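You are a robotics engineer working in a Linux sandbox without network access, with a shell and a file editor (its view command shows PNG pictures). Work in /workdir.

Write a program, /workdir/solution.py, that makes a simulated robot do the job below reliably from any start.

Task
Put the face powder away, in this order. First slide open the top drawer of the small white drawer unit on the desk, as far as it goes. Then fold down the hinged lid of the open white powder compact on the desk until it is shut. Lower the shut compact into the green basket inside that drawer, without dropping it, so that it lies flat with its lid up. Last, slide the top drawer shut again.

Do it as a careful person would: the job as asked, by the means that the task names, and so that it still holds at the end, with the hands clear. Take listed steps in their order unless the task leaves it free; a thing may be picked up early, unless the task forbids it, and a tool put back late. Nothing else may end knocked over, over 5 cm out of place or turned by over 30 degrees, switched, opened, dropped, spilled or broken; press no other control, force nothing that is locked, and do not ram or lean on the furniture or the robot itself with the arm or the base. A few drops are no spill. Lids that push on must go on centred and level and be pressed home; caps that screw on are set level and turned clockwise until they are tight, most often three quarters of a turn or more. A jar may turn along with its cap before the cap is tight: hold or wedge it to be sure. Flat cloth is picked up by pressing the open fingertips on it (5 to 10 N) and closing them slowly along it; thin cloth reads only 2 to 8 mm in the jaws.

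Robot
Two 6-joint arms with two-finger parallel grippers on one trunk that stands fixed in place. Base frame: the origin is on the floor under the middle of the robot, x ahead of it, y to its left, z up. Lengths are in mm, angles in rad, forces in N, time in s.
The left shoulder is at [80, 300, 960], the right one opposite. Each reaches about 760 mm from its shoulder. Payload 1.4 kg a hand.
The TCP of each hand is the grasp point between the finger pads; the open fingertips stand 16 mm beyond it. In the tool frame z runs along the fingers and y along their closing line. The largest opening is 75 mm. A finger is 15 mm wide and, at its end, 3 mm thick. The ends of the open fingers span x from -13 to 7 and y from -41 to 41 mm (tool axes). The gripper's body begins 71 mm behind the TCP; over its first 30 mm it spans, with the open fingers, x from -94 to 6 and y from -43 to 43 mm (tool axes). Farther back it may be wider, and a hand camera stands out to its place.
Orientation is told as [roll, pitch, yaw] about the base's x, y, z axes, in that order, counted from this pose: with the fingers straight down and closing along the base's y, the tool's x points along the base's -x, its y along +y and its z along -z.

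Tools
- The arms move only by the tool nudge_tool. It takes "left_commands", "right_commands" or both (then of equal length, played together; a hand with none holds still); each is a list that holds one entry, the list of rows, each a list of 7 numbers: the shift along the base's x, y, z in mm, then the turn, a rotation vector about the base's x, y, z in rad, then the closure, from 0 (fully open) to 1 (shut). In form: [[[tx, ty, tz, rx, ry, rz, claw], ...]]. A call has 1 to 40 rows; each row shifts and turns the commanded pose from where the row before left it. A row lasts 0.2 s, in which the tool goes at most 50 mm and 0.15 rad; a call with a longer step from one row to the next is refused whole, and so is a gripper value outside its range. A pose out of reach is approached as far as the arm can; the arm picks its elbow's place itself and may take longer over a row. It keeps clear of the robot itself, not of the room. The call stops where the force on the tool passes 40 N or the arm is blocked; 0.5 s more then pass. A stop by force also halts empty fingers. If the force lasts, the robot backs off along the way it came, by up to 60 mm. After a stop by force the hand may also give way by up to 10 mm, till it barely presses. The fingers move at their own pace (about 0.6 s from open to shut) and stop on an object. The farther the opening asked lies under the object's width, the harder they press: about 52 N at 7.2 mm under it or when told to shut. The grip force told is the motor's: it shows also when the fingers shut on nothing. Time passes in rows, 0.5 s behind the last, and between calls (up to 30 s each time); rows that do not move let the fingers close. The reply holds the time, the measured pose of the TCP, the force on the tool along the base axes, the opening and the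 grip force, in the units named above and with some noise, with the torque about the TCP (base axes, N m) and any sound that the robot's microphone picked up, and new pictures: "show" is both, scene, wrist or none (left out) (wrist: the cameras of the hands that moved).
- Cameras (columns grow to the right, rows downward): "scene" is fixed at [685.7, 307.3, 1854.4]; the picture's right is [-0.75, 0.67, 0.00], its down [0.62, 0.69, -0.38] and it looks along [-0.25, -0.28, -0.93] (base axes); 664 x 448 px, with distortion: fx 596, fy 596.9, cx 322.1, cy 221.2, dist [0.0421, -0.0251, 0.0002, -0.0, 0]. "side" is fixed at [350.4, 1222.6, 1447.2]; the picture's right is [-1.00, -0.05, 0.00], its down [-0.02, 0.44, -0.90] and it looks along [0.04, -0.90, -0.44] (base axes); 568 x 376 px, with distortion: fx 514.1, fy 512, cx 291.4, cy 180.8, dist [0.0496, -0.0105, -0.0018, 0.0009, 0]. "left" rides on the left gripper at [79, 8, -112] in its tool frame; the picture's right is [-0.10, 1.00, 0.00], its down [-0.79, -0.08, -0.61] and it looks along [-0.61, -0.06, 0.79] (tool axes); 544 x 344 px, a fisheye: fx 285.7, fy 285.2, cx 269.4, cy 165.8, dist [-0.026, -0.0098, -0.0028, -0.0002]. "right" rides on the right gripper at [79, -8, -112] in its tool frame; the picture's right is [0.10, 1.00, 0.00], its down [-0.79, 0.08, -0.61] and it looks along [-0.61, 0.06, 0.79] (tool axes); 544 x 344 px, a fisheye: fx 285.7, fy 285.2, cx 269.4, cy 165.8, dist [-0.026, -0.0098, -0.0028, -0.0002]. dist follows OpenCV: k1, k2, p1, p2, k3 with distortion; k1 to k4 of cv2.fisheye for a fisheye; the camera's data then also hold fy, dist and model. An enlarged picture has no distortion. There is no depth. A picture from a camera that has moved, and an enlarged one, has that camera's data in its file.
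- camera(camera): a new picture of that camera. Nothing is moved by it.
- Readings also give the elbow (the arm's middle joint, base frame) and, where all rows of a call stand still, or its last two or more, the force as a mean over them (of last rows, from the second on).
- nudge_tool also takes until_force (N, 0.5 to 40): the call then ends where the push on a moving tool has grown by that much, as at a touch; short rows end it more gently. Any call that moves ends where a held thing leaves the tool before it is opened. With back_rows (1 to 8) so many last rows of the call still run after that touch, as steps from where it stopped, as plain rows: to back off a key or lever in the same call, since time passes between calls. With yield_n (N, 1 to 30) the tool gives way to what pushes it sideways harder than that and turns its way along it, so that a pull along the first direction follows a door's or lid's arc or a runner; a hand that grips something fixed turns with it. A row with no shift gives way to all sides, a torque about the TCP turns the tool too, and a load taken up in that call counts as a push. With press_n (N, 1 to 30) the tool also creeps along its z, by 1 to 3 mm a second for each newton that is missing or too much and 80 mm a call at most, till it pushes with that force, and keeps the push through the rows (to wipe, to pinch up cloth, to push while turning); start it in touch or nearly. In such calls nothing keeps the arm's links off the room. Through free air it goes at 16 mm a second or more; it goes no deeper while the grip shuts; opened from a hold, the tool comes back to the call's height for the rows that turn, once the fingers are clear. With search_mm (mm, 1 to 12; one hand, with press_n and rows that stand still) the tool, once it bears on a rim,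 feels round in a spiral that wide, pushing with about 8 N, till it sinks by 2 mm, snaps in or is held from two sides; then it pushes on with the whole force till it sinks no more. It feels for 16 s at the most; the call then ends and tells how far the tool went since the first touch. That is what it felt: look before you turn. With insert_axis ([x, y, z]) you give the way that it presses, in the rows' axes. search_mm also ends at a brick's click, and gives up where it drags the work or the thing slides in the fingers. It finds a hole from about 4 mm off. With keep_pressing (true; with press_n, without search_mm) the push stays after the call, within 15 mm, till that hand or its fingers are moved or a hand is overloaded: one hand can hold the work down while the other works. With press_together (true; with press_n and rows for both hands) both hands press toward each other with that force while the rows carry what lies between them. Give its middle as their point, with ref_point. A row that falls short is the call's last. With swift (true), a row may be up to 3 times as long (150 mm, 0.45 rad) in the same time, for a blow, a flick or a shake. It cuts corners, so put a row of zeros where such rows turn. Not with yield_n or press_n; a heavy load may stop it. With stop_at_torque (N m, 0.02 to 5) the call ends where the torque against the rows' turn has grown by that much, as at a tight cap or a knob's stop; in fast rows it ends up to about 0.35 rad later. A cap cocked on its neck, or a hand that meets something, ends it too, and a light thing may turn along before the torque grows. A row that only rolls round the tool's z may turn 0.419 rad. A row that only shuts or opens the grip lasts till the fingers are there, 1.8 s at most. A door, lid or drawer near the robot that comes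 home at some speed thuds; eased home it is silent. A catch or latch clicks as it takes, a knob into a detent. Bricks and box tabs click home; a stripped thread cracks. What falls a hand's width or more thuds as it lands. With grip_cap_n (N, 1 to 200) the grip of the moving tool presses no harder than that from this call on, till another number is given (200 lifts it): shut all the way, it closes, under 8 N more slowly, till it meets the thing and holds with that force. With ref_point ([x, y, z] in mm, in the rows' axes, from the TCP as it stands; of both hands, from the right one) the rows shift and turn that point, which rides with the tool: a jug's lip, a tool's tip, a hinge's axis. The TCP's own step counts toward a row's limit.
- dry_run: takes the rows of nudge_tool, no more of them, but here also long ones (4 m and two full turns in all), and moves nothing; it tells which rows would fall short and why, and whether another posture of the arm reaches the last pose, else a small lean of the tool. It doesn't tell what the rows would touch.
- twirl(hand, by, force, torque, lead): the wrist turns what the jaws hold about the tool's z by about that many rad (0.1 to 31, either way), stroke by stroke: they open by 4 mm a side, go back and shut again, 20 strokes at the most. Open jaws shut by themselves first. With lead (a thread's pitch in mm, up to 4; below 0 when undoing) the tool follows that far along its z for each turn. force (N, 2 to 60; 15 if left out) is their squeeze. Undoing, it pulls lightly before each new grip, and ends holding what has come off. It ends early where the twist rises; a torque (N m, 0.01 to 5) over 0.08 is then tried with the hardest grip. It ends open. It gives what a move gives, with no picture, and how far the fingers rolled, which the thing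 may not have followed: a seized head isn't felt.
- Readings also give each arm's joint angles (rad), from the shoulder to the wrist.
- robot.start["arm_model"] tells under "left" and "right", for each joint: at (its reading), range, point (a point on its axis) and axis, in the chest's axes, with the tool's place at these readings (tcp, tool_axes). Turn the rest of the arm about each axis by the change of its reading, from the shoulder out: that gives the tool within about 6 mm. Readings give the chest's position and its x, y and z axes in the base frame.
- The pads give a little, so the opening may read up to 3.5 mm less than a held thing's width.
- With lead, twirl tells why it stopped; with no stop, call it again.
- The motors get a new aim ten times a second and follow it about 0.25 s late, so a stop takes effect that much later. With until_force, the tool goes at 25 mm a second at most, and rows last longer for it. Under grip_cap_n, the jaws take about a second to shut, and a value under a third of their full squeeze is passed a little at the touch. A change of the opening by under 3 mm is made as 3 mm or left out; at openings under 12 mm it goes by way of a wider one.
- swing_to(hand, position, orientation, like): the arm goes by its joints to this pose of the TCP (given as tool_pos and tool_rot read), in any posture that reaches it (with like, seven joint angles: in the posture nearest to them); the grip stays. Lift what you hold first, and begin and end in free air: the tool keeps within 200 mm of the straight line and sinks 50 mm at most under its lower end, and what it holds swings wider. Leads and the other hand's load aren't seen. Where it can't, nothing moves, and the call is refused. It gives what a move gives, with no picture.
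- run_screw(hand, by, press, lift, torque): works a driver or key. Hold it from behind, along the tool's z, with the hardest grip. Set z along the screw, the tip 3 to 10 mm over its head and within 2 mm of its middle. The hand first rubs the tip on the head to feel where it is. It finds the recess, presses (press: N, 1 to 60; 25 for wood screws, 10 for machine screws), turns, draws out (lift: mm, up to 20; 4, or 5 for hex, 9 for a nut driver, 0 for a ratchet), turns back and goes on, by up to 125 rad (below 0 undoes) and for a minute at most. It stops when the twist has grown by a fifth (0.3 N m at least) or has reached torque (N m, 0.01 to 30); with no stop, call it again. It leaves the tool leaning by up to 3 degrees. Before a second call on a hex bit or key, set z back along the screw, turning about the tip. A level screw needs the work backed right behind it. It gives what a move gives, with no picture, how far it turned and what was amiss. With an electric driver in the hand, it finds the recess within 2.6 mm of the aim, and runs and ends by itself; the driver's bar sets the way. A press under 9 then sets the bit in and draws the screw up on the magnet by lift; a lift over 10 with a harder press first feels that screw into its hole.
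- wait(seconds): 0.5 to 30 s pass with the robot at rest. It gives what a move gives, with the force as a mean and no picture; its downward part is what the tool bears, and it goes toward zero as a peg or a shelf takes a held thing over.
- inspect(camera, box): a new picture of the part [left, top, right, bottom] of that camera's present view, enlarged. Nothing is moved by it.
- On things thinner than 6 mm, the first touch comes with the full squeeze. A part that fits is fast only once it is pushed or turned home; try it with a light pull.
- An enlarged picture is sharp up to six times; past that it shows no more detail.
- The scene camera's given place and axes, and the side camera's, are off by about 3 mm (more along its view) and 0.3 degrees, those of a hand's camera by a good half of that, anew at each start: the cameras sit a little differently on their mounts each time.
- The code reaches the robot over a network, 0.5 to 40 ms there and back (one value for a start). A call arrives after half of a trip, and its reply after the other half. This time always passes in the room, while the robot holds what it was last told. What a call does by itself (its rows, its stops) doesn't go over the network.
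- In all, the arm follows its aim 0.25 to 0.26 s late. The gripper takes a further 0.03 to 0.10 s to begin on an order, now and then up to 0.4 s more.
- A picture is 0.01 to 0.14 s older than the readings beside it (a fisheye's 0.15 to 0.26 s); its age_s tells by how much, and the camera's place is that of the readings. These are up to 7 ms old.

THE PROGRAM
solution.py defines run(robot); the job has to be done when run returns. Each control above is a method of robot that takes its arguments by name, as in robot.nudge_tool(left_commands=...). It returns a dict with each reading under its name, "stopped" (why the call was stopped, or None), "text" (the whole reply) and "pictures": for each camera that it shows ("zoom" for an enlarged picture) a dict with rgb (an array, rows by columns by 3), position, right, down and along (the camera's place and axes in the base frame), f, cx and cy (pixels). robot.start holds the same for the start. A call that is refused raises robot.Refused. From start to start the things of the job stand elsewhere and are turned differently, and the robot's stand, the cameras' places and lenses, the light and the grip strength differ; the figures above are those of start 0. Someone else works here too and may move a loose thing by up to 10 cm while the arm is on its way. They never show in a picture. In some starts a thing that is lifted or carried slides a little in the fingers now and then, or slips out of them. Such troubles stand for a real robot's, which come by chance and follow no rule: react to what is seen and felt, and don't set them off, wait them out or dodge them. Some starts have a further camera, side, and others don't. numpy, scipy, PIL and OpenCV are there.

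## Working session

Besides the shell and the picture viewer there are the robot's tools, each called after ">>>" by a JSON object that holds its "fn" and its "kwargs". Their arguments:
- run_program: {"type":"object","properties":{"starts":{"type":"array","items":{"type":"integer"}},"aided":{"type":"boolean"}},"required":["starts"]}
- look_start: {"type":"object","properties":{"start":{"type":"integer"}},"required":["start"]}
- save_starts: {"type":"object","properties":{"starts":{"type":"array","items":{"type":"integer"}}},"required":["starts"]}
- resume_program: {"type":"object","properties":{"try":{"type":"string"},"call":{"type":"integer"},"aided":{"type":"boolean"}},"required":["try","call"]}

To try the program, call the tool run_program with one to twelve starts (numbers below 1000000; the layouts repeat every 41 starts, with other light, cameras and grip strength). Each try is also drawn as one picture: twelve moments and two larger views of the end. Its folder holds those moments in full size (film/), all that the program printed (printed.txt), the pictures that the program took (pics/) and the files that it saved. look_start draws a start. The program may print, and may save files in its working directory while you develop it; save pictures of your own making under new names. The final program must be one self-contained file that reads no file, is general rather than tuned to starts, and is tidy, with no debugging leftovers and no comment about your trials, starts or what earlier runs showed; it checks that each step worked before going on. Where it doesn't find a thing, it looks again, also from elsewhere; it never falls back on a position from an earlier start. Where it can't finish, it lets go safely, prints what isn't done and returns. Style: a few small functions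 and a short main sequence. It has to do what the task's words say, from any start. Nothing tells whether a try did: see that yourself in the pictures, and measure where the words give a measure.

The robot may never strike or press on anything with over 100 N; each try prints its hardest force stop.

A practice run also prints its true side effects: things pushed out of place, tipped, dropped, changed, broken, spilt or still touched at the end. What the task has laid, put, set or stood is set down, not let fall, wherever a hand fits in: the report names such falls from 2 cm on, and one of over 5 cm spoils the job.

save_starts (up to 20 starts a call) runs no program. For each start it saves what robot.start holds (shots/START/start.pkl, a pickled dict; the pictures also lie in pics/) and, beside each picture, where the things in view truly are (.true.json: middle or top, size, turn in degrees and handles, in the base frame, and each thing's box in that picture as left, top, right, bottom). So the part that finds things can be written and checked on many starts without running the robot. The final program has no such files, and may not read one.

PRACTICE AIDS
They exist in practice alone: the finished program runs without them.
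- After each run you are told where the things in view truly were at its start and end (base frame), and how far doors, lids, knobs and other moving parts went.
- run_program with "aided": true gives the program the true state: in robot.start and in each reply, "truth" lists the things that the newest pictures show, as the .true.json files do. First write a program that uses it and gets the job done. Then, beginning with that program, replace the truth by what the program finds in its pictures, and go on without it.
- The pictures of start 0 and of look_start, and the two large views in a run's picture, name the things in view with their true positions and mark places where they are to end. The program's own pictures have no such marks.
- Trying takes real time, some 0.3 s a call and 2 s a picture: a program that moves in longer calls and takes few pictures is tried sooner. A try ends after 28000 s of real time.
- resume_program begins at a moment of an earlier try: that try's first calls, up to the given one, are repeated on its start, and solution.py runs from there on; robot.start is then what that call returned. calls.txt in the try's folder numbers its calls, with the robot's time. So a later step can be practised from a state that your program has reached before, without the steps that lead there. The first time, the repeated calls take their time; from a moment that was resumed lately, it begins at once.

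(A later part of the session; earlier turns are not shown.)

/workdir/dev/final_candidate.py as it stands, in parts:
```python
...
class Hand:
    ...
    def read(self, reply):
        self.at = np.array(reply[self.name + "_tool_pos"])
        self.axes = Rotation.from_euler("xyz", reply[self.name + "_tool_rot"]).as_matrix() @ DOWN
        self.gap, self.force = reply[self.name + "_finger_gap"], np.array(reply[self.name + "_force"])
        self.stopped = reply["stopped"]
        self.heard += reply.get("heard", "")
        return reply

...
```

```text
truly, at the start (base frame, mm): face drawer middle [815.0, -249.0, 939.0], slid to 0.0 (shut 0.0, open 320.0); setting powder compact lid middle [487.0, 273.0, 758.0], turned to 100.0 degrees (shut 0.0, open 125.0); setting powder compact middle [457.0, 295.0, 724.0], turned -126.0 degrees; green basket middle [709.0, -235.0, 948.0], turned -134.0 degrees; champagne-cased red lipstick middle [571.0, -140.0, 772.0], turned -144.0 degrees; champagne-cased red lipstick cap middle [594.0, -169.0, 771.0], turned -144.0 degrees; rose lip tint middle [523.0, 97.0, 751.0], turned -140.0 degrees; lilac-cased currant lipstick middle [570.0, -142.0, 752.0], turned -136.0 degrees; lilac-cased currant lipstick cap middle [596.0, -168.0, 752.0], turned -136.0 degrees; clear lip gloss middle [579.0, 131.0, 752.0], turned -138.0 degrees; pale pink lip gloss middle [546.0, 94.0, 759.0], turned -141.0 degrees; white basket middle [629.0, 361.0, 748.0], turned -132.0 degrees; mini lip gloss middle [518.0, 87.0, 738.0], turned -136.0 degrees; yellow lip oil middle [564.0, 98.0, 755.0], turned -145.0 degrees; peach shimmer lip gloss middle [594.0, 129.0, 764.0], turned -138.0 degrees; bronze-cased brown lipstick middle [448.0, 63.0, 739.0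], turned 136.0 degrees
truly, at the end (base frame, mm): face drawer middle [815.0, -249.0, 939.0], slid to -0.0 (shut 0.0, open 320.0); setting powder compact lid middle [718.0, -210.0, 932.0], turned to -0.0 degrees (shut 0.0, open 125.0); setting powder compact middle [718.0, -210.0, 926.0], turned -142.0 degrees; green basket middle [736.0, -222.0, 948.0], turned -134.0 degrees; mulberry lip cream middle [651.0, 11.0, 783.0], turned -138.0 degrees; gold-cased chestnut lipstick middle [614.0, -21.0, 757.0], turned -138.0 degrees; pale pink lip gloss cap middle [562.0, 74.0, 759.0], turned -141.0 degrees; gold-capped cinnamon lipstick middle [639.0, 5.0, 757.0], turned -141.0 degrees; mauve-cased crimson lipstick middle [579.0, -72.0, 758.0], turned -137.0 degrees; coral lip gloss middle [647.0, -33.0, 757.0], turned -141.0 degrees; black-cased berry liquid lipstick middle [612.0, -73.0, 756.0], turned -139.0 degrees; rust lip liner cap middle [529.0, -12.0, 754.0], turned -111.0 degrees; lip drawer middle [589.0, -23.0, 747.0], slid to 320.0 (shut 0.0, open 320.0); mulberry lip cream cap middle [664.0, -4.0, 778.0], turned -138.0 degrees; gold-cased chestnut lipstick cap middle [641.0, -52.0, 757.0], turned -138.0 degrees; orange liquid lipstick middle [597.0, 72.0, 761.0], turned 28.0 degrees
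truly, parts that move: face drawer slides from 0 (shut) to 320 (open) mm: 0 at the start, 0 to 320 on the way, -0 at the end; setting powder compact lid turns from 0 (shut) to 125 (open) degrees: 100 at the start, -0 to 100 on the way, -0 at the end; clear-capped coral lipstick sleeve turns from 0 (shut) to 810 (open) degrees: 810 at the start, 810 to 810 on the way, 810 at the end; clear-capped coral lipstick bullet slides from -1 (shut) to 34 (open) mm: 33 at the start, 33 to 33 on the way, 33 at the end; clear-capped dusky pink lipstick sleeve turns from 0 (shut) to 540 (open) degrees: 270 at the start, 270 to 270 on the way, 270 at the end; clear-capped dusky pink lipstick bullet slides from -1 (shut) to 23 (open) mm: 11 at the start, 11 to 11 on the way, 11 at the end; lip drawer slides from 0 (shut) to 320 (open) mm: 320 at the start, 320 to 320 on the way, 320 at the end; mirror head turns from -10 (shut) to 60 (open) degrees: 10 at the start, 10 to 10 on the way, 10 at the end

start 34: the program ran to its end; ended at 242 s after 148 calls; force stops 0; side effects: none; picture: runs/026_start34/film.png
truly, at the start (base frame, mm): face drawer middle [850.0, -285.0, 939.0], slid to 0.0 (shut 0.0, open 320.0); setting powder compact lid middle [426.0, 295.0, 758.0], turned to 100.0 degrees (shut 0.0, open 125.0); setting powder compact middle [453.0, 320.0, 724.0], turned 133.0 degrees; green basket middle [782.0, -287.0, 948.0], turned -131.0 degrees; champagne-cased red lipstick middle [607.0, -175.0, 772.0], turned -144.0 degrees; lilac-cased currant lipstick middle [605.0, -177.0, 752.0], turned -136.0 degrees; champagne-cased red lipstick cap middle [629.0, -204.0, 771.0], turned -144.0 degrees; navy-cased mocha lipstick cap middle [516.0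, -92.0, 740.0], turned -152.0 degrees; clear-capped coral lipstick sleeve middle [602.0, -149.0, 759.0], turned to 810.0 degrees (shut 0.0, open 810.0); lilac-cased currant lipstick cap middle [631.0, -204.0, 752.0], turned -136.0 degrees; clear-capped coral lipstick middle [615.0, -160.0, 761.0], turned 49.0 degrees; pink-cased rose lipstick cap middle [469.0, -49.0, 760.0], turned -141.0 degrees; navy-cased mocha lipstick middle [500.0, -63.0, 740.0], turned -152.0 degrees; red liquid lipstick middle [626.0, -146.0, 754.0], turned -137.0 degrees; white basket middle [665.0, 325.0, 748.0], turned -132.0 degrees; pink-cased rose lipstick middle [450.0, -25.0, 752.0], turned -141.0 degrees
truly, at the end (base frame, mm): face drawer middle [850.0, -285.0, 939.0], slid to -0.0 (shut 0.0, open 320.0); setting powder compact lid middle [771.0, -274.0, 932.0], turned to -0.0 degrees (shut 0.0, open 125.0); setting powder compact middle [771.0, -274.0, 926.0], turned -134.0 degrees; green basket middle [782.0, -287.0, 948.0], turned -131.0 degrees; mulberry lip cream middle [686.0, -25.0, 783.0], turned -138.0 degrees; gold-cased chestnut lipstick middle [649.0, -56.0, 757.0], turned -138.0 degrees; lip balm tube cap middle [585.0, 3.0, 763.0], turned -142.0 degrees; coral lip gloss middle [683.0, -68.0, 757.0], turned -141.0 degrees; gold-capped cinnamon lipstick middle [675.0, -30.0, 757.0], turned -141.0 degrees; mauve-cased crimson lipstick middle [615.0, -108.0, 758.0], turned -137.0 degrees; black-cased berry liquid lipstick middle [647.0, -109.0, 756.0], turned -139.0 degrees; mulberry lip cream cap middle [699.0, -39.0, 778.0], turned -138.0 degrees; pale pink lip gloss cap middle [597.0, 38.0, 759.0], turned -141.0 degrees; gold-cased chestnut lipstick cap middle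 [677.0, -87.0, 757.0], turned -138.0 degrees; lip drawer middle [624.0, -58.0, 747.0], slid to 320.0 (shut 0.0, open 320.0); rust lip liner cap middle [564.0, -47.0, 754.0], turned -111.0 degrees
truly, parts that move: face drawer slides from 0 (shut) to 320 (open) mm: 0 at the start, 0 to 320 on the way, -0 at the end; setting powder compact lid turns from 0 (shut) to 125 (open) degrees: 100 at the start, -0 to 100 on the way, -0 at the end; clear-capped coral lipstick sleeve turns from 0 (shut) to 810 (open) degrees: 810 at the start, 810 to 810 on the way, 810 at the end; clear-capped dusky pink lipstick sleeve turns from 0 (shut) to 540 (open) degrees: 270 at the start, 270 to 270 on the way, 270 at the end; clear-capped dusky pink lipstick bullet slides from -1 (shut) to 23 (open) mm: 11 at the start, 11 to 11 on the way, 11 at the end; lip drawer slides from 0 (shut) to 320 (open) mm: 320 at the start, 320 to 320 on the way, 320 at the end; mirror head turns from -10 (shut) to 60 (open) degrees: 10 at the start, 10 to 10 on the way, 10 at the end; foundation pump slides from 0 (shut) to 5 (open) mm: -0 at the start, -0 to -0 on the way, -0 at the end

start 35: the program ran to its end; ended at 257 s after 160 calls; force stops 0; side effects: none; picture: runs/026_start35/film.png
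truly, at the start (base frame, mm): face drawer middle [815.0, -320.0, 939.0], slid to 0.0 (shut 0.0, open 320.0); setting powder compact lid middle [316.0, 330.0, 758.0], turned to 100.0 degrees (shut 0.0, open 125.0); setting powder compact middle [309.0, 293.0, 724.0], turned -10.0 degrees; green basket middle [783.0, -233.0, 948.0], turned -144.0 degrees; champagne-cased red lipstick middle [571.0, -210.0, 772.0], turned -144.0 degrees; lilac-cased currant lipstick middle [570.0, -212.0, 752.0], turned -136.0 degrees; champagne-cased red lipstick cap middle [594.0, -240.0, 771.0], turned -144.0 degrees; clear-capped coral lipstick cap middle [552.0, -172.0, 756.0], turned 49.0 degrees; clear-capped coral lipstick bullet middle [552.0, -172.0, 757.0], slid to 33.0 (shut -1.0, open 34.0); navy-cased mocha lipstick cap middle [480.0, -128.0, 740.0], turned -152.0 degrees; clear-capped coral lipstick sleeve middle [567.0, -184.0, 759.0], turned to 810.0 degrees (shut 0.0, open 810.0); clear-capped coral lipstick middle [580.0, -195.0, 761.0], turned 49.0 degrees; lilac-cased currant lipstick cap middle [596.0, -239.0, 752.0], turned -136.0 degrees; pink-cased rose lipstick cap middle [434.0, -85.0, 760.0], turned -141.0 degrees; copper lip gloss middle [570.0, -189.0, 738.0], turned -138.0 degrees; navy-cased mocha lipstick middle [465.0, -98.0, 740.0], turned -152.0 degrees
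truly, at the end (base frame, mm): face drawer middle [815.0, -320.0, 939.0], slid to -0.0 (shut 0.0, open 320.0); setting powder compact lid middle [766.0, -207.0, 932.0], turned to -0.0 degrees (shut 0.0, open 125.0); setting powder compact middle [766.0, -207.0, 926.0], turned -143.0 degrees; green basket middle [784.0, -233.0, 948.0], turned -144.0 degrees; mulberry lip cream middle [651.0, -60.0, 783.0], turned -138.0 degrees; gold-cased chestnut lipstick middle [614.0, -91.0, 757.0], turned -138.0 degrees; mauve-cased crimson lipstick middle [579.0, -143.0, 758.0], turned -137.0 degrees; coral lip gloss middle [647.0, -103.0, 757.0], turned -141.0 degrees; black-cased berry liquid lipstick middle [612.0, -144.0, 756.0], turned -139.0 degrees; lip balm tube cap middle [550.0, -32.0, 763.0], turned -142.0 degrees; gold-capped cinnamon lipstick middle [639.0, -65.0, 757.0], turned -141.0 degrees; mulberry lip cream cap middle [664.0, -75.0, 778.0], turned -138.0 degrees; gold-cased chestnut lipstick cap middle [641.0, -122.0, 757.0], turned -138.0 degrees; lip drawer middle [589.0, -94.0, 747.0], slid to 320.0 (shut 0.0, open 320.0); pale pink lip gloss cap middle [562.0, 3.0, 759.0], turned -141.0 degrees; rust lip liner cap middle [529.0, -83.0, 754.0], turned -111.0 degrees
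truly, parts that move: face drawer slides from 0 (shut) to 320 (open) mm: 0 at the start, 0 to 320 on the way, -0 at the end; setting powder compact lid turns from 0 (shut) to 125 (open) degrees: 100 at the start, -0 to 100 on the way, -0 at the end; clear-capped coral lipstick bullet slides from -1 (shut) to 34 (open) mm: 33 at the start, 33 to 33 on the way, 33 at the end; clear-capped coral lipstick sleeve turns from 0 (shut) to 810 (open) degrees: 810 at the start, 810 to 810 on the way, 810 at the end; clear-capped dusky pink lipstick sleeve turns from 0 (shut) to 540 (open) degrees: 270 at the start, 270 to 270 on the way, 270 at the end; clear-capped dusky pink lipstick bullet slides from -1 (shut) to 23 (open) mm: 11 at the start, 11 to 11 on the way, 11 at the end; lip drawer slides from 0 (shut) to 320 (open) mm: 320 at the start, 320 to 320 on the way, 320 at the end; foundation pump slides from 0 (shut) to 5 (open) mm: -0 at the start, -0 to -0 on the way, -0 at the end

start 36: the program ran to its end; ended at 235 s after 141 calls; force stops 1, the hardest at 40 N; side effects: none; picture: runs/026_start36/film.png
truly, at the start (base frame, mm): face drawer middle [850.0, -285.0, 939.0], slid to 0.0 (shut 0.0, open 320.0); setting powder compact lid middle [467.0, 149.0, 758.0], turned to 100.0 degrees (shut 0.0, open 125.0); setting powder compact middle [467.0, 187.0, 724.0], turned -179.0 degrees; green basket middle [803.0, -238.0, 948.0], turned -56.0 degrees; champagne-cased red lipstick middle [607.0, -175.0, 772.0], turned -144.0 degrees; lilac-cased currant lipstick middle [605.0, -177.0, 752.0], turned -136.0 degrees; champagne-cased red lipstick cap middle [629.0, -204.0, 771.0], turned -144.0 degrees; navy-cased mocha lipstick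 cap middle [516.0, -92.0, 740.0], turned -152.0 degrees; clear-capped coral lipstick cap middle [588.0, -137.0, 756.0], turned 49.0 degrees; clear-capped coral lipstick bullet middle [587.0, -136.0, 757.0], slid to 33.0 (shut -1.0, open 34.0); clear-capped coral lipstick sleeve middle [602.0, -149.0, 759.0], turned to 810.0 degrees (shut 0.0, open 810.0); lilac-cased currant lipstick cap middle [631.0, -204.0, 752.0], turned -136.0 degrees; clear-capped coral lipstick middle [615.0, -160.0, 761.0], turned 49.0 degrees; pink-cased rose lipstick cap middle [469.0, -49.0, 760.0], turned -141.0 degrees; navy-cased mocha lipstick middle [500.0, -63.0, 740.0], turned -152.0 degrees; copper lip gloss cap middle [620.0, -170.0, 738.0], turned -138.0 degrees
truly, at the end (base frame, mm): face drawer middle [850.0, -285.0, 939.0], slid to -0.0 (shut 0.0, open 320.0); setting powder compact lid middle [789.0, -230.0, 932.0], turned to -0.0 degrees (shut 0.0, open 125.0); setting powder compact middle [789.0, -230.0, 926.0], turned -145.0 degrees; green basket middle [798.0, -238.0, 948.0], turned -56.0 degrees; mulberry lip cream middle [686.0, -25.0, 783.0], turned -138.0 degrees; gold-cased chestnut lipstick middle [649.0, -56.0, 757.0], turned -138.0 degrees; lip balm tube cap middle [585.0, 3.0, 763.0], turned -142.0 degrees; mauve-cased crimson lipstick middle [615.0, -108.0, 758.0], turned -137.0 degrees; clear-capped dusky pink lipstick cap middle [558.0, -30.0, 758.0], turned -117.0 degrees; rust lip liner cap middle [564.0, -47.0, 754.0], turned -111.0 degrees; black-cased berry liquid lipstick middle [647.0, -109.0, 756.0], turned -139.0 degrees; pale pink lip gloss cap middle [597.0, 38.0, 759.0], turned -141.0 degrees; coral lip gloss middle [683.0, -68.0, 757.0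], turned -141.0 degrees; lip drawer middle [624.0, -58.0, 747.0], slid to 320.0 (shut 0.0, open 320.0); gold-capped cinnamon lipstick middle [675.0, -30.0, 757.0], turned -141.0 degrees; clear-capped dusky pink lipstick sleeve middle [551.0, -26.0, 757.0], turned to 270.0 degrees (shut 0.0, open 540.0)
truly, parts that move: face drawer slides from 0 (shut) to 320 (open) mm: 0 at the start, 0 to 320 on the way, -0 at the end; setting powder compact lid turns from 0 (shut) to 125 (open) degrees: 100 at the start, -0 to 100 on the way, -0 at the end; clear-capped coral lipstick bullet slides from -1 (shut) to 34 (open) mm: 33 at the start, 33 to 33 on the way, 33 at the end; clear-capped coral lipstick sleeve turns from 0 (shut) to 810 (open) degrees: 810 at the start, 810 to 810 on the way, 810 at the end; clear-capped dusky pink lipstick sleeve turns from 0 (shut) to 540 (open) degrees: 270 at the start, 270 to 270 on the way, 270 at the end; clear-capped dusky pink lipstick bullet slides from -1 (shut) to 23 (open) mm: 11 at the start, 11 to 11 on the way, 11 at the end; lip drawer slides from 0 (shut) to 320 (open) mm: 320 at the start, 320 to 320 on the way, 320 at the end; green eyeshadow palette lid turns from 0 (shut) to 125 (open) degrees: -0 at the start, -0 to -0 on the way, -0 at the end

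start 37: the program ran to its end; ended at 263 s after 160 calls; force stops 0; side effects: none; picture: runs/026_start37/film.png
truly, at the start (base frame, mm): face drawer middle [850.0, -285.0, 939.0], slid to 0.0 (shut 0.0, open 320.0); setting powder compact lid middle [390.0, 130.0, 758.0], turned to 100.0 degrees (shut 0.0, open 125.0); setting powder compact middle [367.0, 159.0, 724.0], turned -141.0 degrees; green basket middle [814.0, -234.0, 948.0], turned 48.0 degrees; champagne-cased red lipstick middle [607.0, -175.0, 772.0], turned -144.0 degrees; lilac-cased currant lipstick middle [605.0, -177.0, 752.0], turned -136.0 degrees; champagne-cased red lipstick cap middle [629.0, -204.0, 771.0], turned -144.0 degrees; navy-cased mocha lipstick cap middle [516.0, -92.0, 740.0], turned -152.0 degrees; clear-capped coral lipstick cap middle [588.0, -137.0, 756.0], turned 49.0 degrees; clear-capped coral lipstick bullet middle [587.0, -136.0, 757.0], slid to 33.0 (shut -1.0, open 34.0); clear-capped coral lipstick sleeve middle [602.0, -149.0, 759.0], turned to 810.0 degrees (shut 0.0, open 810.0); lilac-cased currant lipstick cap middle [631.0, -204.0, 752.0], turned -136.0 degrees; clear-capped coral lipstick middle [615.0, -160.0, 761.0], turned 49.0 degrees; pink-cased rose lipstick cap middle [469.0, -49.0, 760.0], turned -141.0 degrees; copper lip gloss middle [606.0, -154.0, 738.0], turned -138.0 degrees; navy-cased mocha lipstick middle [500.0, -63.0, 740.0], turned -152.0 degrees
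truly, at the end (base frame, mm): face drawer middle [850.0, -285.0, 939.0], slid to -0.0 (shut 0.0, open 320.0); setting powder compact lid middle [812.0, -219.0, 932.0], turned to -0.0 degrees (shut 0.0, open 125.0); setting powder compact middle [812.0, -219.0, 926.0], turned -119.0 degrees; green basket middle [818.0, -233.0, 948.0], turned 47.0 degrees; mulberry lip cream middle [686.0, -25.0, 783.0], turned -138.0 degrees; gold-cased chestnut lipstick middle [649.0, -56.0, 757.0], turned -138.0 degrees; mauve-cased crimson lipstick middle [615.0, -108.0, 758.0], turned -137.0 degrees; black-cased berry liquid lipstick middle [647.0, -109.0, 756.0], turned -139.0 degrees; coral lip gloss middle [683.0, -68.0, 757.0], turned -141.0 degrees; lip balm tube cap middle [585.0, 4.0, 763.0], turned -142.0 degrees; gold-capped cinnamon lipstick middle [675.0, -30.0, 757.0], turned -141.0 degrees; gold-cased chestnut lipstick cap middle [677.0, -87.0, 757.0], turned -138.0 degrees; lip drawer middle [624.0, -58.0, 747.0], slid to 320.0 (shut 0.0, open 320.0); mulberry lip cream cap middle [699.0, -39.0, 778.0], turned -138.0 degrees; rust lip liner cap middle [564.0, -47.0, 754.0], turned -111.0 degrees; pale pink lip gloss cap middle [597.0, 38.0, 759.0], turned -141.0 degrees
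truly, parts that move: face drawer slides from 0 (shut) to 320 (open) mm: 0 at the start, 0 to 320 on the way, -0 at the end; setting powder compact lid turns from 0 (shut) to 125 (open) degrees: 100 at the start, -0 to 100 on the way, -0 at the end; clear-capped coral lipstick bullet slides from -1 (shut) to 34 (open) mm: 33 at the start, 33 to 33 on the way, 33 at the end; clear-capped coral lipstick sleeve turns from 0 (shut) to 810 (open) degrees: 810 at the start, 810 to 810 on the way, 810 at the end; clear-capped dusky pink lipstick sleeve turns from 0 (shut) to 540 (open) degrees: 270 at the start, 270 to 270 on the way, 270 at the end; clear-capped dusky pink lipstick bullet slides from -1 (shut) to 23 (open) mm: 11 at the start, 11 to 11 on the way, 11 at the end; lip drawer slides from 0 (shut) to 320 (open) mm: 320 at the start, 320 to 320 on the way, 320 at the end; green eyeshadow palette lid turns from 0 (shut) to 125 (open) degrees: -0 at the start, -0 to -0 on the way, -0 at the end

start 38: the program ran to its end; ended at 280 s after 173 calls; force stops 0; side effects: none; picture: runs/026_start38/film.png
truly, at the start (base frame, mm): face drawer middle [886.0, -320.0, 939.0], slid to 0.0 (shut 0.0, open 320.0); setting powder compact lid middle [600.0, 223.0, 758.0], turned to 100.0 degrees (shut 0.0, open 125.0); setting powder compact middle [600.0, 186.0, 724.0], turned 0.0 degrees; green basket middle [791.0, -279.0, 948.0], turned -18.0 degrees; pink-cased rose lipstick cap middle [505.0, -85.0, 760.0], turned -141.0 degrees; navy-cased mocha lipstick cap middle [551.0, -128.0, 740.0], turned -152.0 degrees; champagne-cased red lipstick middle [642.0, -210.0, 772.0], turned -144.0 degrees; navy-cased mocha lipstick middle [536.0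, -98.0, 740.0], turned -152.0 degrees; cream-cased nude lipstick cap middle [505.0, -74.0, 739.0], turned 138.0 degrees; clear-capped coral lipstick cap middle [623.0, -172.0, 756.0], turned 49.0 degrees; pink-cased rose lipstick middle [485.0, -60.0, 752.0], turned -141.0 degrees; clear-capped coral lipstick bullet middle [623.0, -172.0, 757.0], slid to 33.0 (shut -1.0, open 34.0); lilac-cased currant lipstick middle [641.0, -212.0, 752.0], turned -136.0 degrees; clear-capped coral lipstick sleeve middle [637.0, -184.0, 759.0], turned to 810.0 degrees (shut 0.0, open 810.0); champagne-cased red lipstick cap middle [665.0, -240.0, 771.0], turned -144.0 degrees; clear-capped coral lipstick middle [650.0, -195.0, 761.0], turned 49.0 degrees
truly, at the end (base frame, mm): face drawer middle [886.0, -320.0, 939.0], slid to 0.0 (shut 0.0, open 320.0); setting powder compact lid middle [794.0, -277.0, 932.0], turned to -0.0 degrees (shut 0.0, open 125.0); setting powder compact middle [794.0, -277.0, 926.0], turned -24.0 degrees; green basket middle [791.0, -279.0, 948.0], turned -18.0 degrees; mulberry lip cream middle [722.0, -60.0, 783.0], turned -138.0 degrees; gold-cased chestnut lipstick middle [685.0, -91.0, 757.0], turned -138.0 degrees; mauve-cased crimson lipstick middle [650.0, -143.0, 758.0], turned -137.0 degrees; black-cased berry liquid lipstick middle [682.0, -144.0, 756.0], turned -139.0 degrees; coral lip gloss middle [718.0, -103.0, 757.0], turned -141.0 degrees; lip balm tube cap middle [620.0, -32.0, 763.0], turned -142.0 degrees; gold-cased chestnut lipstick cap middle [712.0, -122.0, 757.0], turned -138.0 degrees; lip drawer middle [659.0, -94.0, 747.0], slid to 320.0 (shut 0.0, open 320.0); rust lip liner cap middle [599.0, -83.0, 754.0], turned -111.0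 degrees; gold-capped cinnamon lipstick middle [710.0, -65.0, 757.0], turned -141.0 degrees; clear-capped dusky pink lipstick cap middle [594.0, -65.0, 758.0], turned -117.0 degrees; mulberry lip cream cap middle [735.0, -75.0, 778.0], turned -138.0 degrees
truly, parts that move: face drawer slides from 0 (shut) to 320 (open) mm: 0 at the start, 0 to 320 on the way, 0 at the end; setting powder compact lid turns from 0 (shut) to 125 (open) degrees: 100 at the start, -0 to 100 on the way, -0 at the end; clear-capped coral lipstick bullet slides from -1 (shut) to 34 (open) mm: 33 at the start, 33 to 33 on the way, 33 at the end; clear-capped coral lipstick sleeve turns from 0 (shut) to 810 (open) degrees: 810 at the start, 810 to 810 on the way, 810 at the end; clear-capped dusky pink lipstick bullet slides from -1 (shut) to 23 (open) mm: 11 at the start, 11 to 11 on the way, 11 at the end; clear-capped dusky pink lipstick sleeve turns from 0 (shut) to 540 (open) degrees: 270 at the start, 270 to 270 on the way, 270 at the end; lip drawer slides from 0 (shut) to 320 (open) mm: 320 at the start, 320 to 320 on the way, 320 at the end; green eyeshadow palette lid turns from 0 (shut) to 125 (open) degrees: -0 at the start, -0 to -0 on the way, -0 at the end

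start 39: the program ran to its end; ended at 313 s after 188 calls; force stops 0; side effects: none; picture: runs/026_start39/film.png
truly, at the start (base frame, mm): face drawer middle [815.0, -249.0, 939.0], slid to 0.0 (shut 0.0, open 320.0); setting powder compact lid middle [460.0, 294.0, 758.0], turned to 100.0 degrees (shut 0.0, open 125.0); setting powder compact middle [470.0, 330.0, 724.0], turned 164.0 degrees; green basket middle [725.0, -187.0, 948.0], turned -35.0 degrees; champagne-cased red lipstick middle [571.0, -140.0, 772.0], turned -144.0 degrees; champagne-cased red lipstick cap middle [594.0, -169.0, 771.0], turned -144.0 degrees; rose lip tint middle [523.0, 97.0, 751.0], turned -140.0 degrees; lilac-cased currant lipstick middle [570.0, -142.0, 752.0], turned -136.0 degrees; lilac-cased currant lipstick cap middle [596.0, -168.0, 752.0], turned -136.0 degrees; clear lip gloss middle [579.0, 131.0, 752.0], turned -138.0 degrees; pale pink lip gloss middle [546.0, 94.0, 759.0], turned -141.0 degrees; mini lip gloss middle [518.0, 87.0, 738.0], turned -136.0 degrees; berry lip gloss middle [537.0, 99.0, 739.0], turned -142.0 degrees; white basket middle [629.0, 361.0, 748.0], turned -132.0 degrees; yellow lip oil middle [564.0, 98.0, 755.0], turned -145.0 degrees; bronze-cased brown lipstick middle [448.0, 63.0, 739.0], turned 136.0 degrees
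truly, at the end (base frame, mm): face drawer middle [815.0, -249.0, 939.0], slid to -0.0 (shut 0.0, open 320.0); setting powder compact lid middle [738.0, -185.0, 932.0], turned to -0.0 degrees (shut 0.0, open 125.0); setting powder compact middle [738.0, -185.0, 926.0], turned -137.0 degrees; green basket middle [725.0, -187.0, 948.0], turned -35.0 degrees; mulberry lip cream middle [651.0, 11.0, 783.0], turned -138.0 degrees; gold-cased chestnut lipstick middle [614.0, -21.0, 757.0], turned -138.0 degrees; lip balm tube cap middle [550.0, 39.0, 763.0], turned -142.0 degrees; mauve-cased crimson lipstick middle [579.0, -72.0, 758.0], turned -137.0 degrees; coral lip gloss middle [647.0, -33.0, 757.0], turned -141.0 degrees; black-cased berry liquid lipstick middle [612.0, -73.0, 756.0], turned -139.0 degrees; gold-capped cinnamon lipstick middle [639.0, 5.0, 757.0], turned -141.0 degrees; pale pink lip gloss cap middle [562.0, 74.0, 759.0], turned -141.0 degrees; lip drawer middle [589.0, -23.0, 747.0], slid to 320.0 (shut 0.0, open 320.0); rust lip liner cap middle [529.0, -12.0, 754.0], turned -111.0 degrees; gold-cased chestnut lipstick cap middle [641.0, -52.0, 757.0], turned -138.0 degrees; mulberry lip cream cap middle [664.0, -4.0, 778.0], turned -138.0 degrees
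truly, parts that move: face drawer slides from 0 (shut) to 320 (open) mm: 0 at the start, 0 to 320 on the way, -0 at the end; setting powder compact lid turns from 0 (shut) to 125 (open) degrees: 100 at the start, -0 to 100 on the way, -0 at the end; clear-capped coral lipstick sleeve turns from 0 (shut) to 810 (open) degrees: 810 at the start, 810 to 810 on the way, 810 at the end; clear-capped coral lipstick bullet slides from -1 (shut) to 34 (open) mm: 33 at the start, 33 to 33 on the way, 33 at the end; clear-capped dusky pink lipstick sleeve turns from 0 (shut) to 540 (open) degrees: 270 at the start, 270 to 270 on the way, 270 at the end; clear-capped dusky pink lipstick bullet slides from -1 (shut) to 23 (open) mm: 11 at the start, 11 to 11 on the way, 11 at the end; lip drawer slides from 0 (shut) to 320 (open) mm: 320 at the start, 320 to 320 on the way, 320 at the end; green eyeshadow palette lid turns from 0 (shut) to 125 (open) degrees: -0 at the start, -0 to -0 on the way, -0 at the end

start 40: the program ran to its end; ended at 287 s after 171 calls; force stops 0; side effects: none; picture: runs/026_start40/film.png
truly, at the start (base frame, mm): face drawer middle [850.0, -285.0, 939.0], slid to 0.0 (shut 0.0, open 320.0); setting powder compact lid middle [452.0, 358.0, 758.0], turned to 100.0 degrees (shut 0.0, open 125.0); setting powder compact middle [477.0, 386.0, 724.0], turned 139.0 degrees; green basket middle [787.0, -221.0, 948.0], turned 136.0 degrees; champagne-cased red lipstick middle [607.0, -175.0, 772.0], turned -144.0 degrees; lilac-cased currant lipstick middle [605.0, -177.0, 752.0], turned -136.0 degrees; champagne-cased red lipstick cap middle [629.0, -204.0, 771.0], turned -144.0 degrees; navy-cased mocha lipstick cap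 middle [516.0, -92.0, 740.0], turned -152.0 degrees; clear-capped coral lipstick cap middle [588.0, -137.0, 756.0], turned 49.0 degrees; clear-capped coral lipstick sleeve middle [602.0, -149.0, 759.0], turned to 810.0 degrees (shut 0.0, open 810.0); lilac-cased currant lipstick cap middle [631.0, -204.0, 752.0], turned -136.0 degrees; clear-capped coral lipstick middle [615.0, -160.0, 761.0], turned 49.0 degrees; pink-cased rose lipstick cap middle [469.0, -49.0, 760.0], turned -141.0 degrees; navy-cased mocha lipstick middle [500.0, -63.0, 740.0], turned -152.0 degrees; red liquid lipstick middle [626.0, -146.0, 754.0], turned -137.0 degrees; white basket middle [665.0, 325.0, 748.0], turned -132.0 degrees
truly, at the end (base frame, mm): face drawer middle [850.0, -285.0, 939.0], slid to -0.0 (shut 0.0, open 320.0); setting powder compact lid middle [783.0, -222.0, 932.0], turned to -0.0 degrees (shut 0.0, open 125.0); setting powder compact middle [783.0, -222.0, 926.0], turned 136.0 degrees; green basket middle [793.0, -220.0, 948.0], turned 136.0 degrees; mulberry lip cream middle [686.0, -25.0, 783.0], turned -138.0 degrees; gold-cased chestnut lipstick middle [649.0, -56.0, 757.0], turned -138.0 degrees; gold-capped cinnamon lipstick middle [675.0, -30.0, 757.0], turned -141.0 degrees; coral lip gloss middle [683.0, -68.0, 757.0], turned -141.0 degrees; pale pink lip gloss cap middle [597.0, 38.0, 759.0], turned -141.0 degrees; mauve-cased crimson lipstick middle [615.0, -108.0, 758.0], turned -137.0 degrees; black-cased berry liquid lipstick middle [647.0, -109.0, 756.0], turned -139.0 degrees; lip drawer middle [624.0, -58.0, 747.0], slid to 320.0 (shut 0.0, open 320.0); clear-capped dusky pink lipstick cap middle [558.0, -30.0, 758.0], turned -117.0 degrees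; rust lip liner cap middle [564.0, -47.0, 754.0], turned -111.0 degrees; mulberry lip cream cap middle [699.0, -39.0, 778.0], turned -138.0 degrees; gold-cased chestnut lipstick cap middle [677.0, -87.0, 757.0], turned -138.0 degrees
truly, parts that move: face drawer slides from 0 (shut) to 320 (open) mm: 0 at the start, 0 to 320 on the way, -0 at the end; setting powder compact lid turns from 0 (shut) to 125 (open) degrees: 100 at the start, -0 to 100 on the way, -0 at the end; clear-capped coral lipstick sleeve turns from 0 (shut) to 810 (open) degrees: 810 at the start, 810 to 810 on the way, 810 at the end; clear-capped dusky pink lipstick sleeve turns from 0 (shut) to 540 (open) degrees: 270 at the start, 270 to 270 on the way, 270 at the end; clear-capped dusky pink lipstick bullet slides from -1 (shut) to 23 (open) mm: 11 at the start, 11 to 11 on the way, 11 at the end; lip drawer slides from 0 (shut) to 320 (open) mm: 320 at the start, 320 to 320 on the way, 320 at the end; clear-capped coral lipstick bullet slides from -1 (shut) to 34 (open) mm: 33 at the start, 33 to 33 on the way, 33 at the end; blush compact lid turns from 0 (shut) to 125 (open) degrees: -0 at the start, -0 to -0 on the way, -0 at the end
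```

```bash
cd /workdir; cmp solution.py runs/026_start40/solution.py && echo same; wc -c runs/026_*/printed.txt | tail -1; for s in 30 36; do echo == $s $(wc -l < runs/026_start$s/calls.txt); grep -i "stop\|click" runs/026_start$s/calls.txt | cut -c1-200; done; grep -il "left the tool\|leant" runs/026_*/calls.txt; sed -n '100p' runs/026_start30/calls.txt | cut -c1-200; ls runs/026_start33/pics | tr '\n' ' ' | cut -c1-500
```

```text
same
0 total
== 30 159
== 36 141
100 163.9 s nudge_tool
000_left.json 000_left.png 000_right.json 000_right.png 000_scene.json 000_scene.png 000_side.json 000_side.png 005_right.json 005_right.png 007_right.json 007_right.png 049_left.json 049_left.png 052_left.json 052_left.png 055_left.json 055_left.png 061_left.json 061_left.png 065_left.json 065_left.png 068_left.json 068_left.png 090_left.json 090_left.png 095_left.json 095_left.png 102_left.json 102_left.png 104_left.json 104_left.png 109_left.json 109_left.png 112_left.json 112_left.png 117_le
```

View /workdir/runs/026_start33/film.png

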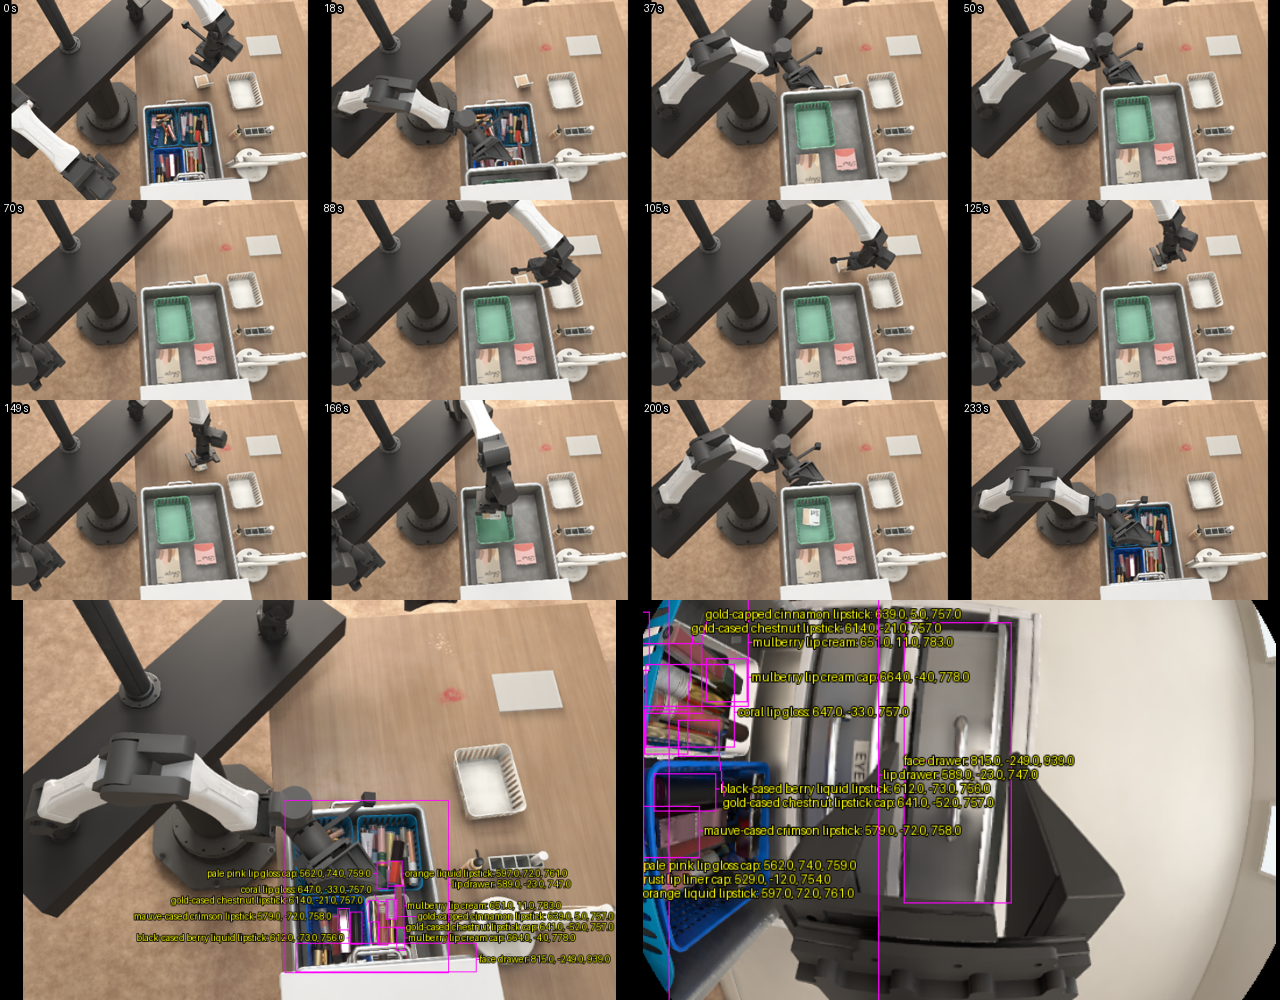

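```bash
cd /workdir && cmp solution.py dev/final_candidate.py && echo identical && python3 -c "import ast;ast.parse(open('solution.py').read());print('parses')" && wc -l solution.py && (grep -nE "open\(|pickle|np\.load|imread|imwrite|truth" solution.py || echo "no file access or truth use") && ls -d runs/026* | head -20
```

```text
identical
parses
962 solution.py
no file access or truth use
runs/026_start30
runs/026_start31
runs/026_start32
runs/026_start33
runs/026_start34
runs/026_start35
runs/026_start36
runs/026_start37
runs/026_start38
runs/026_start39
runs/026_start40
```

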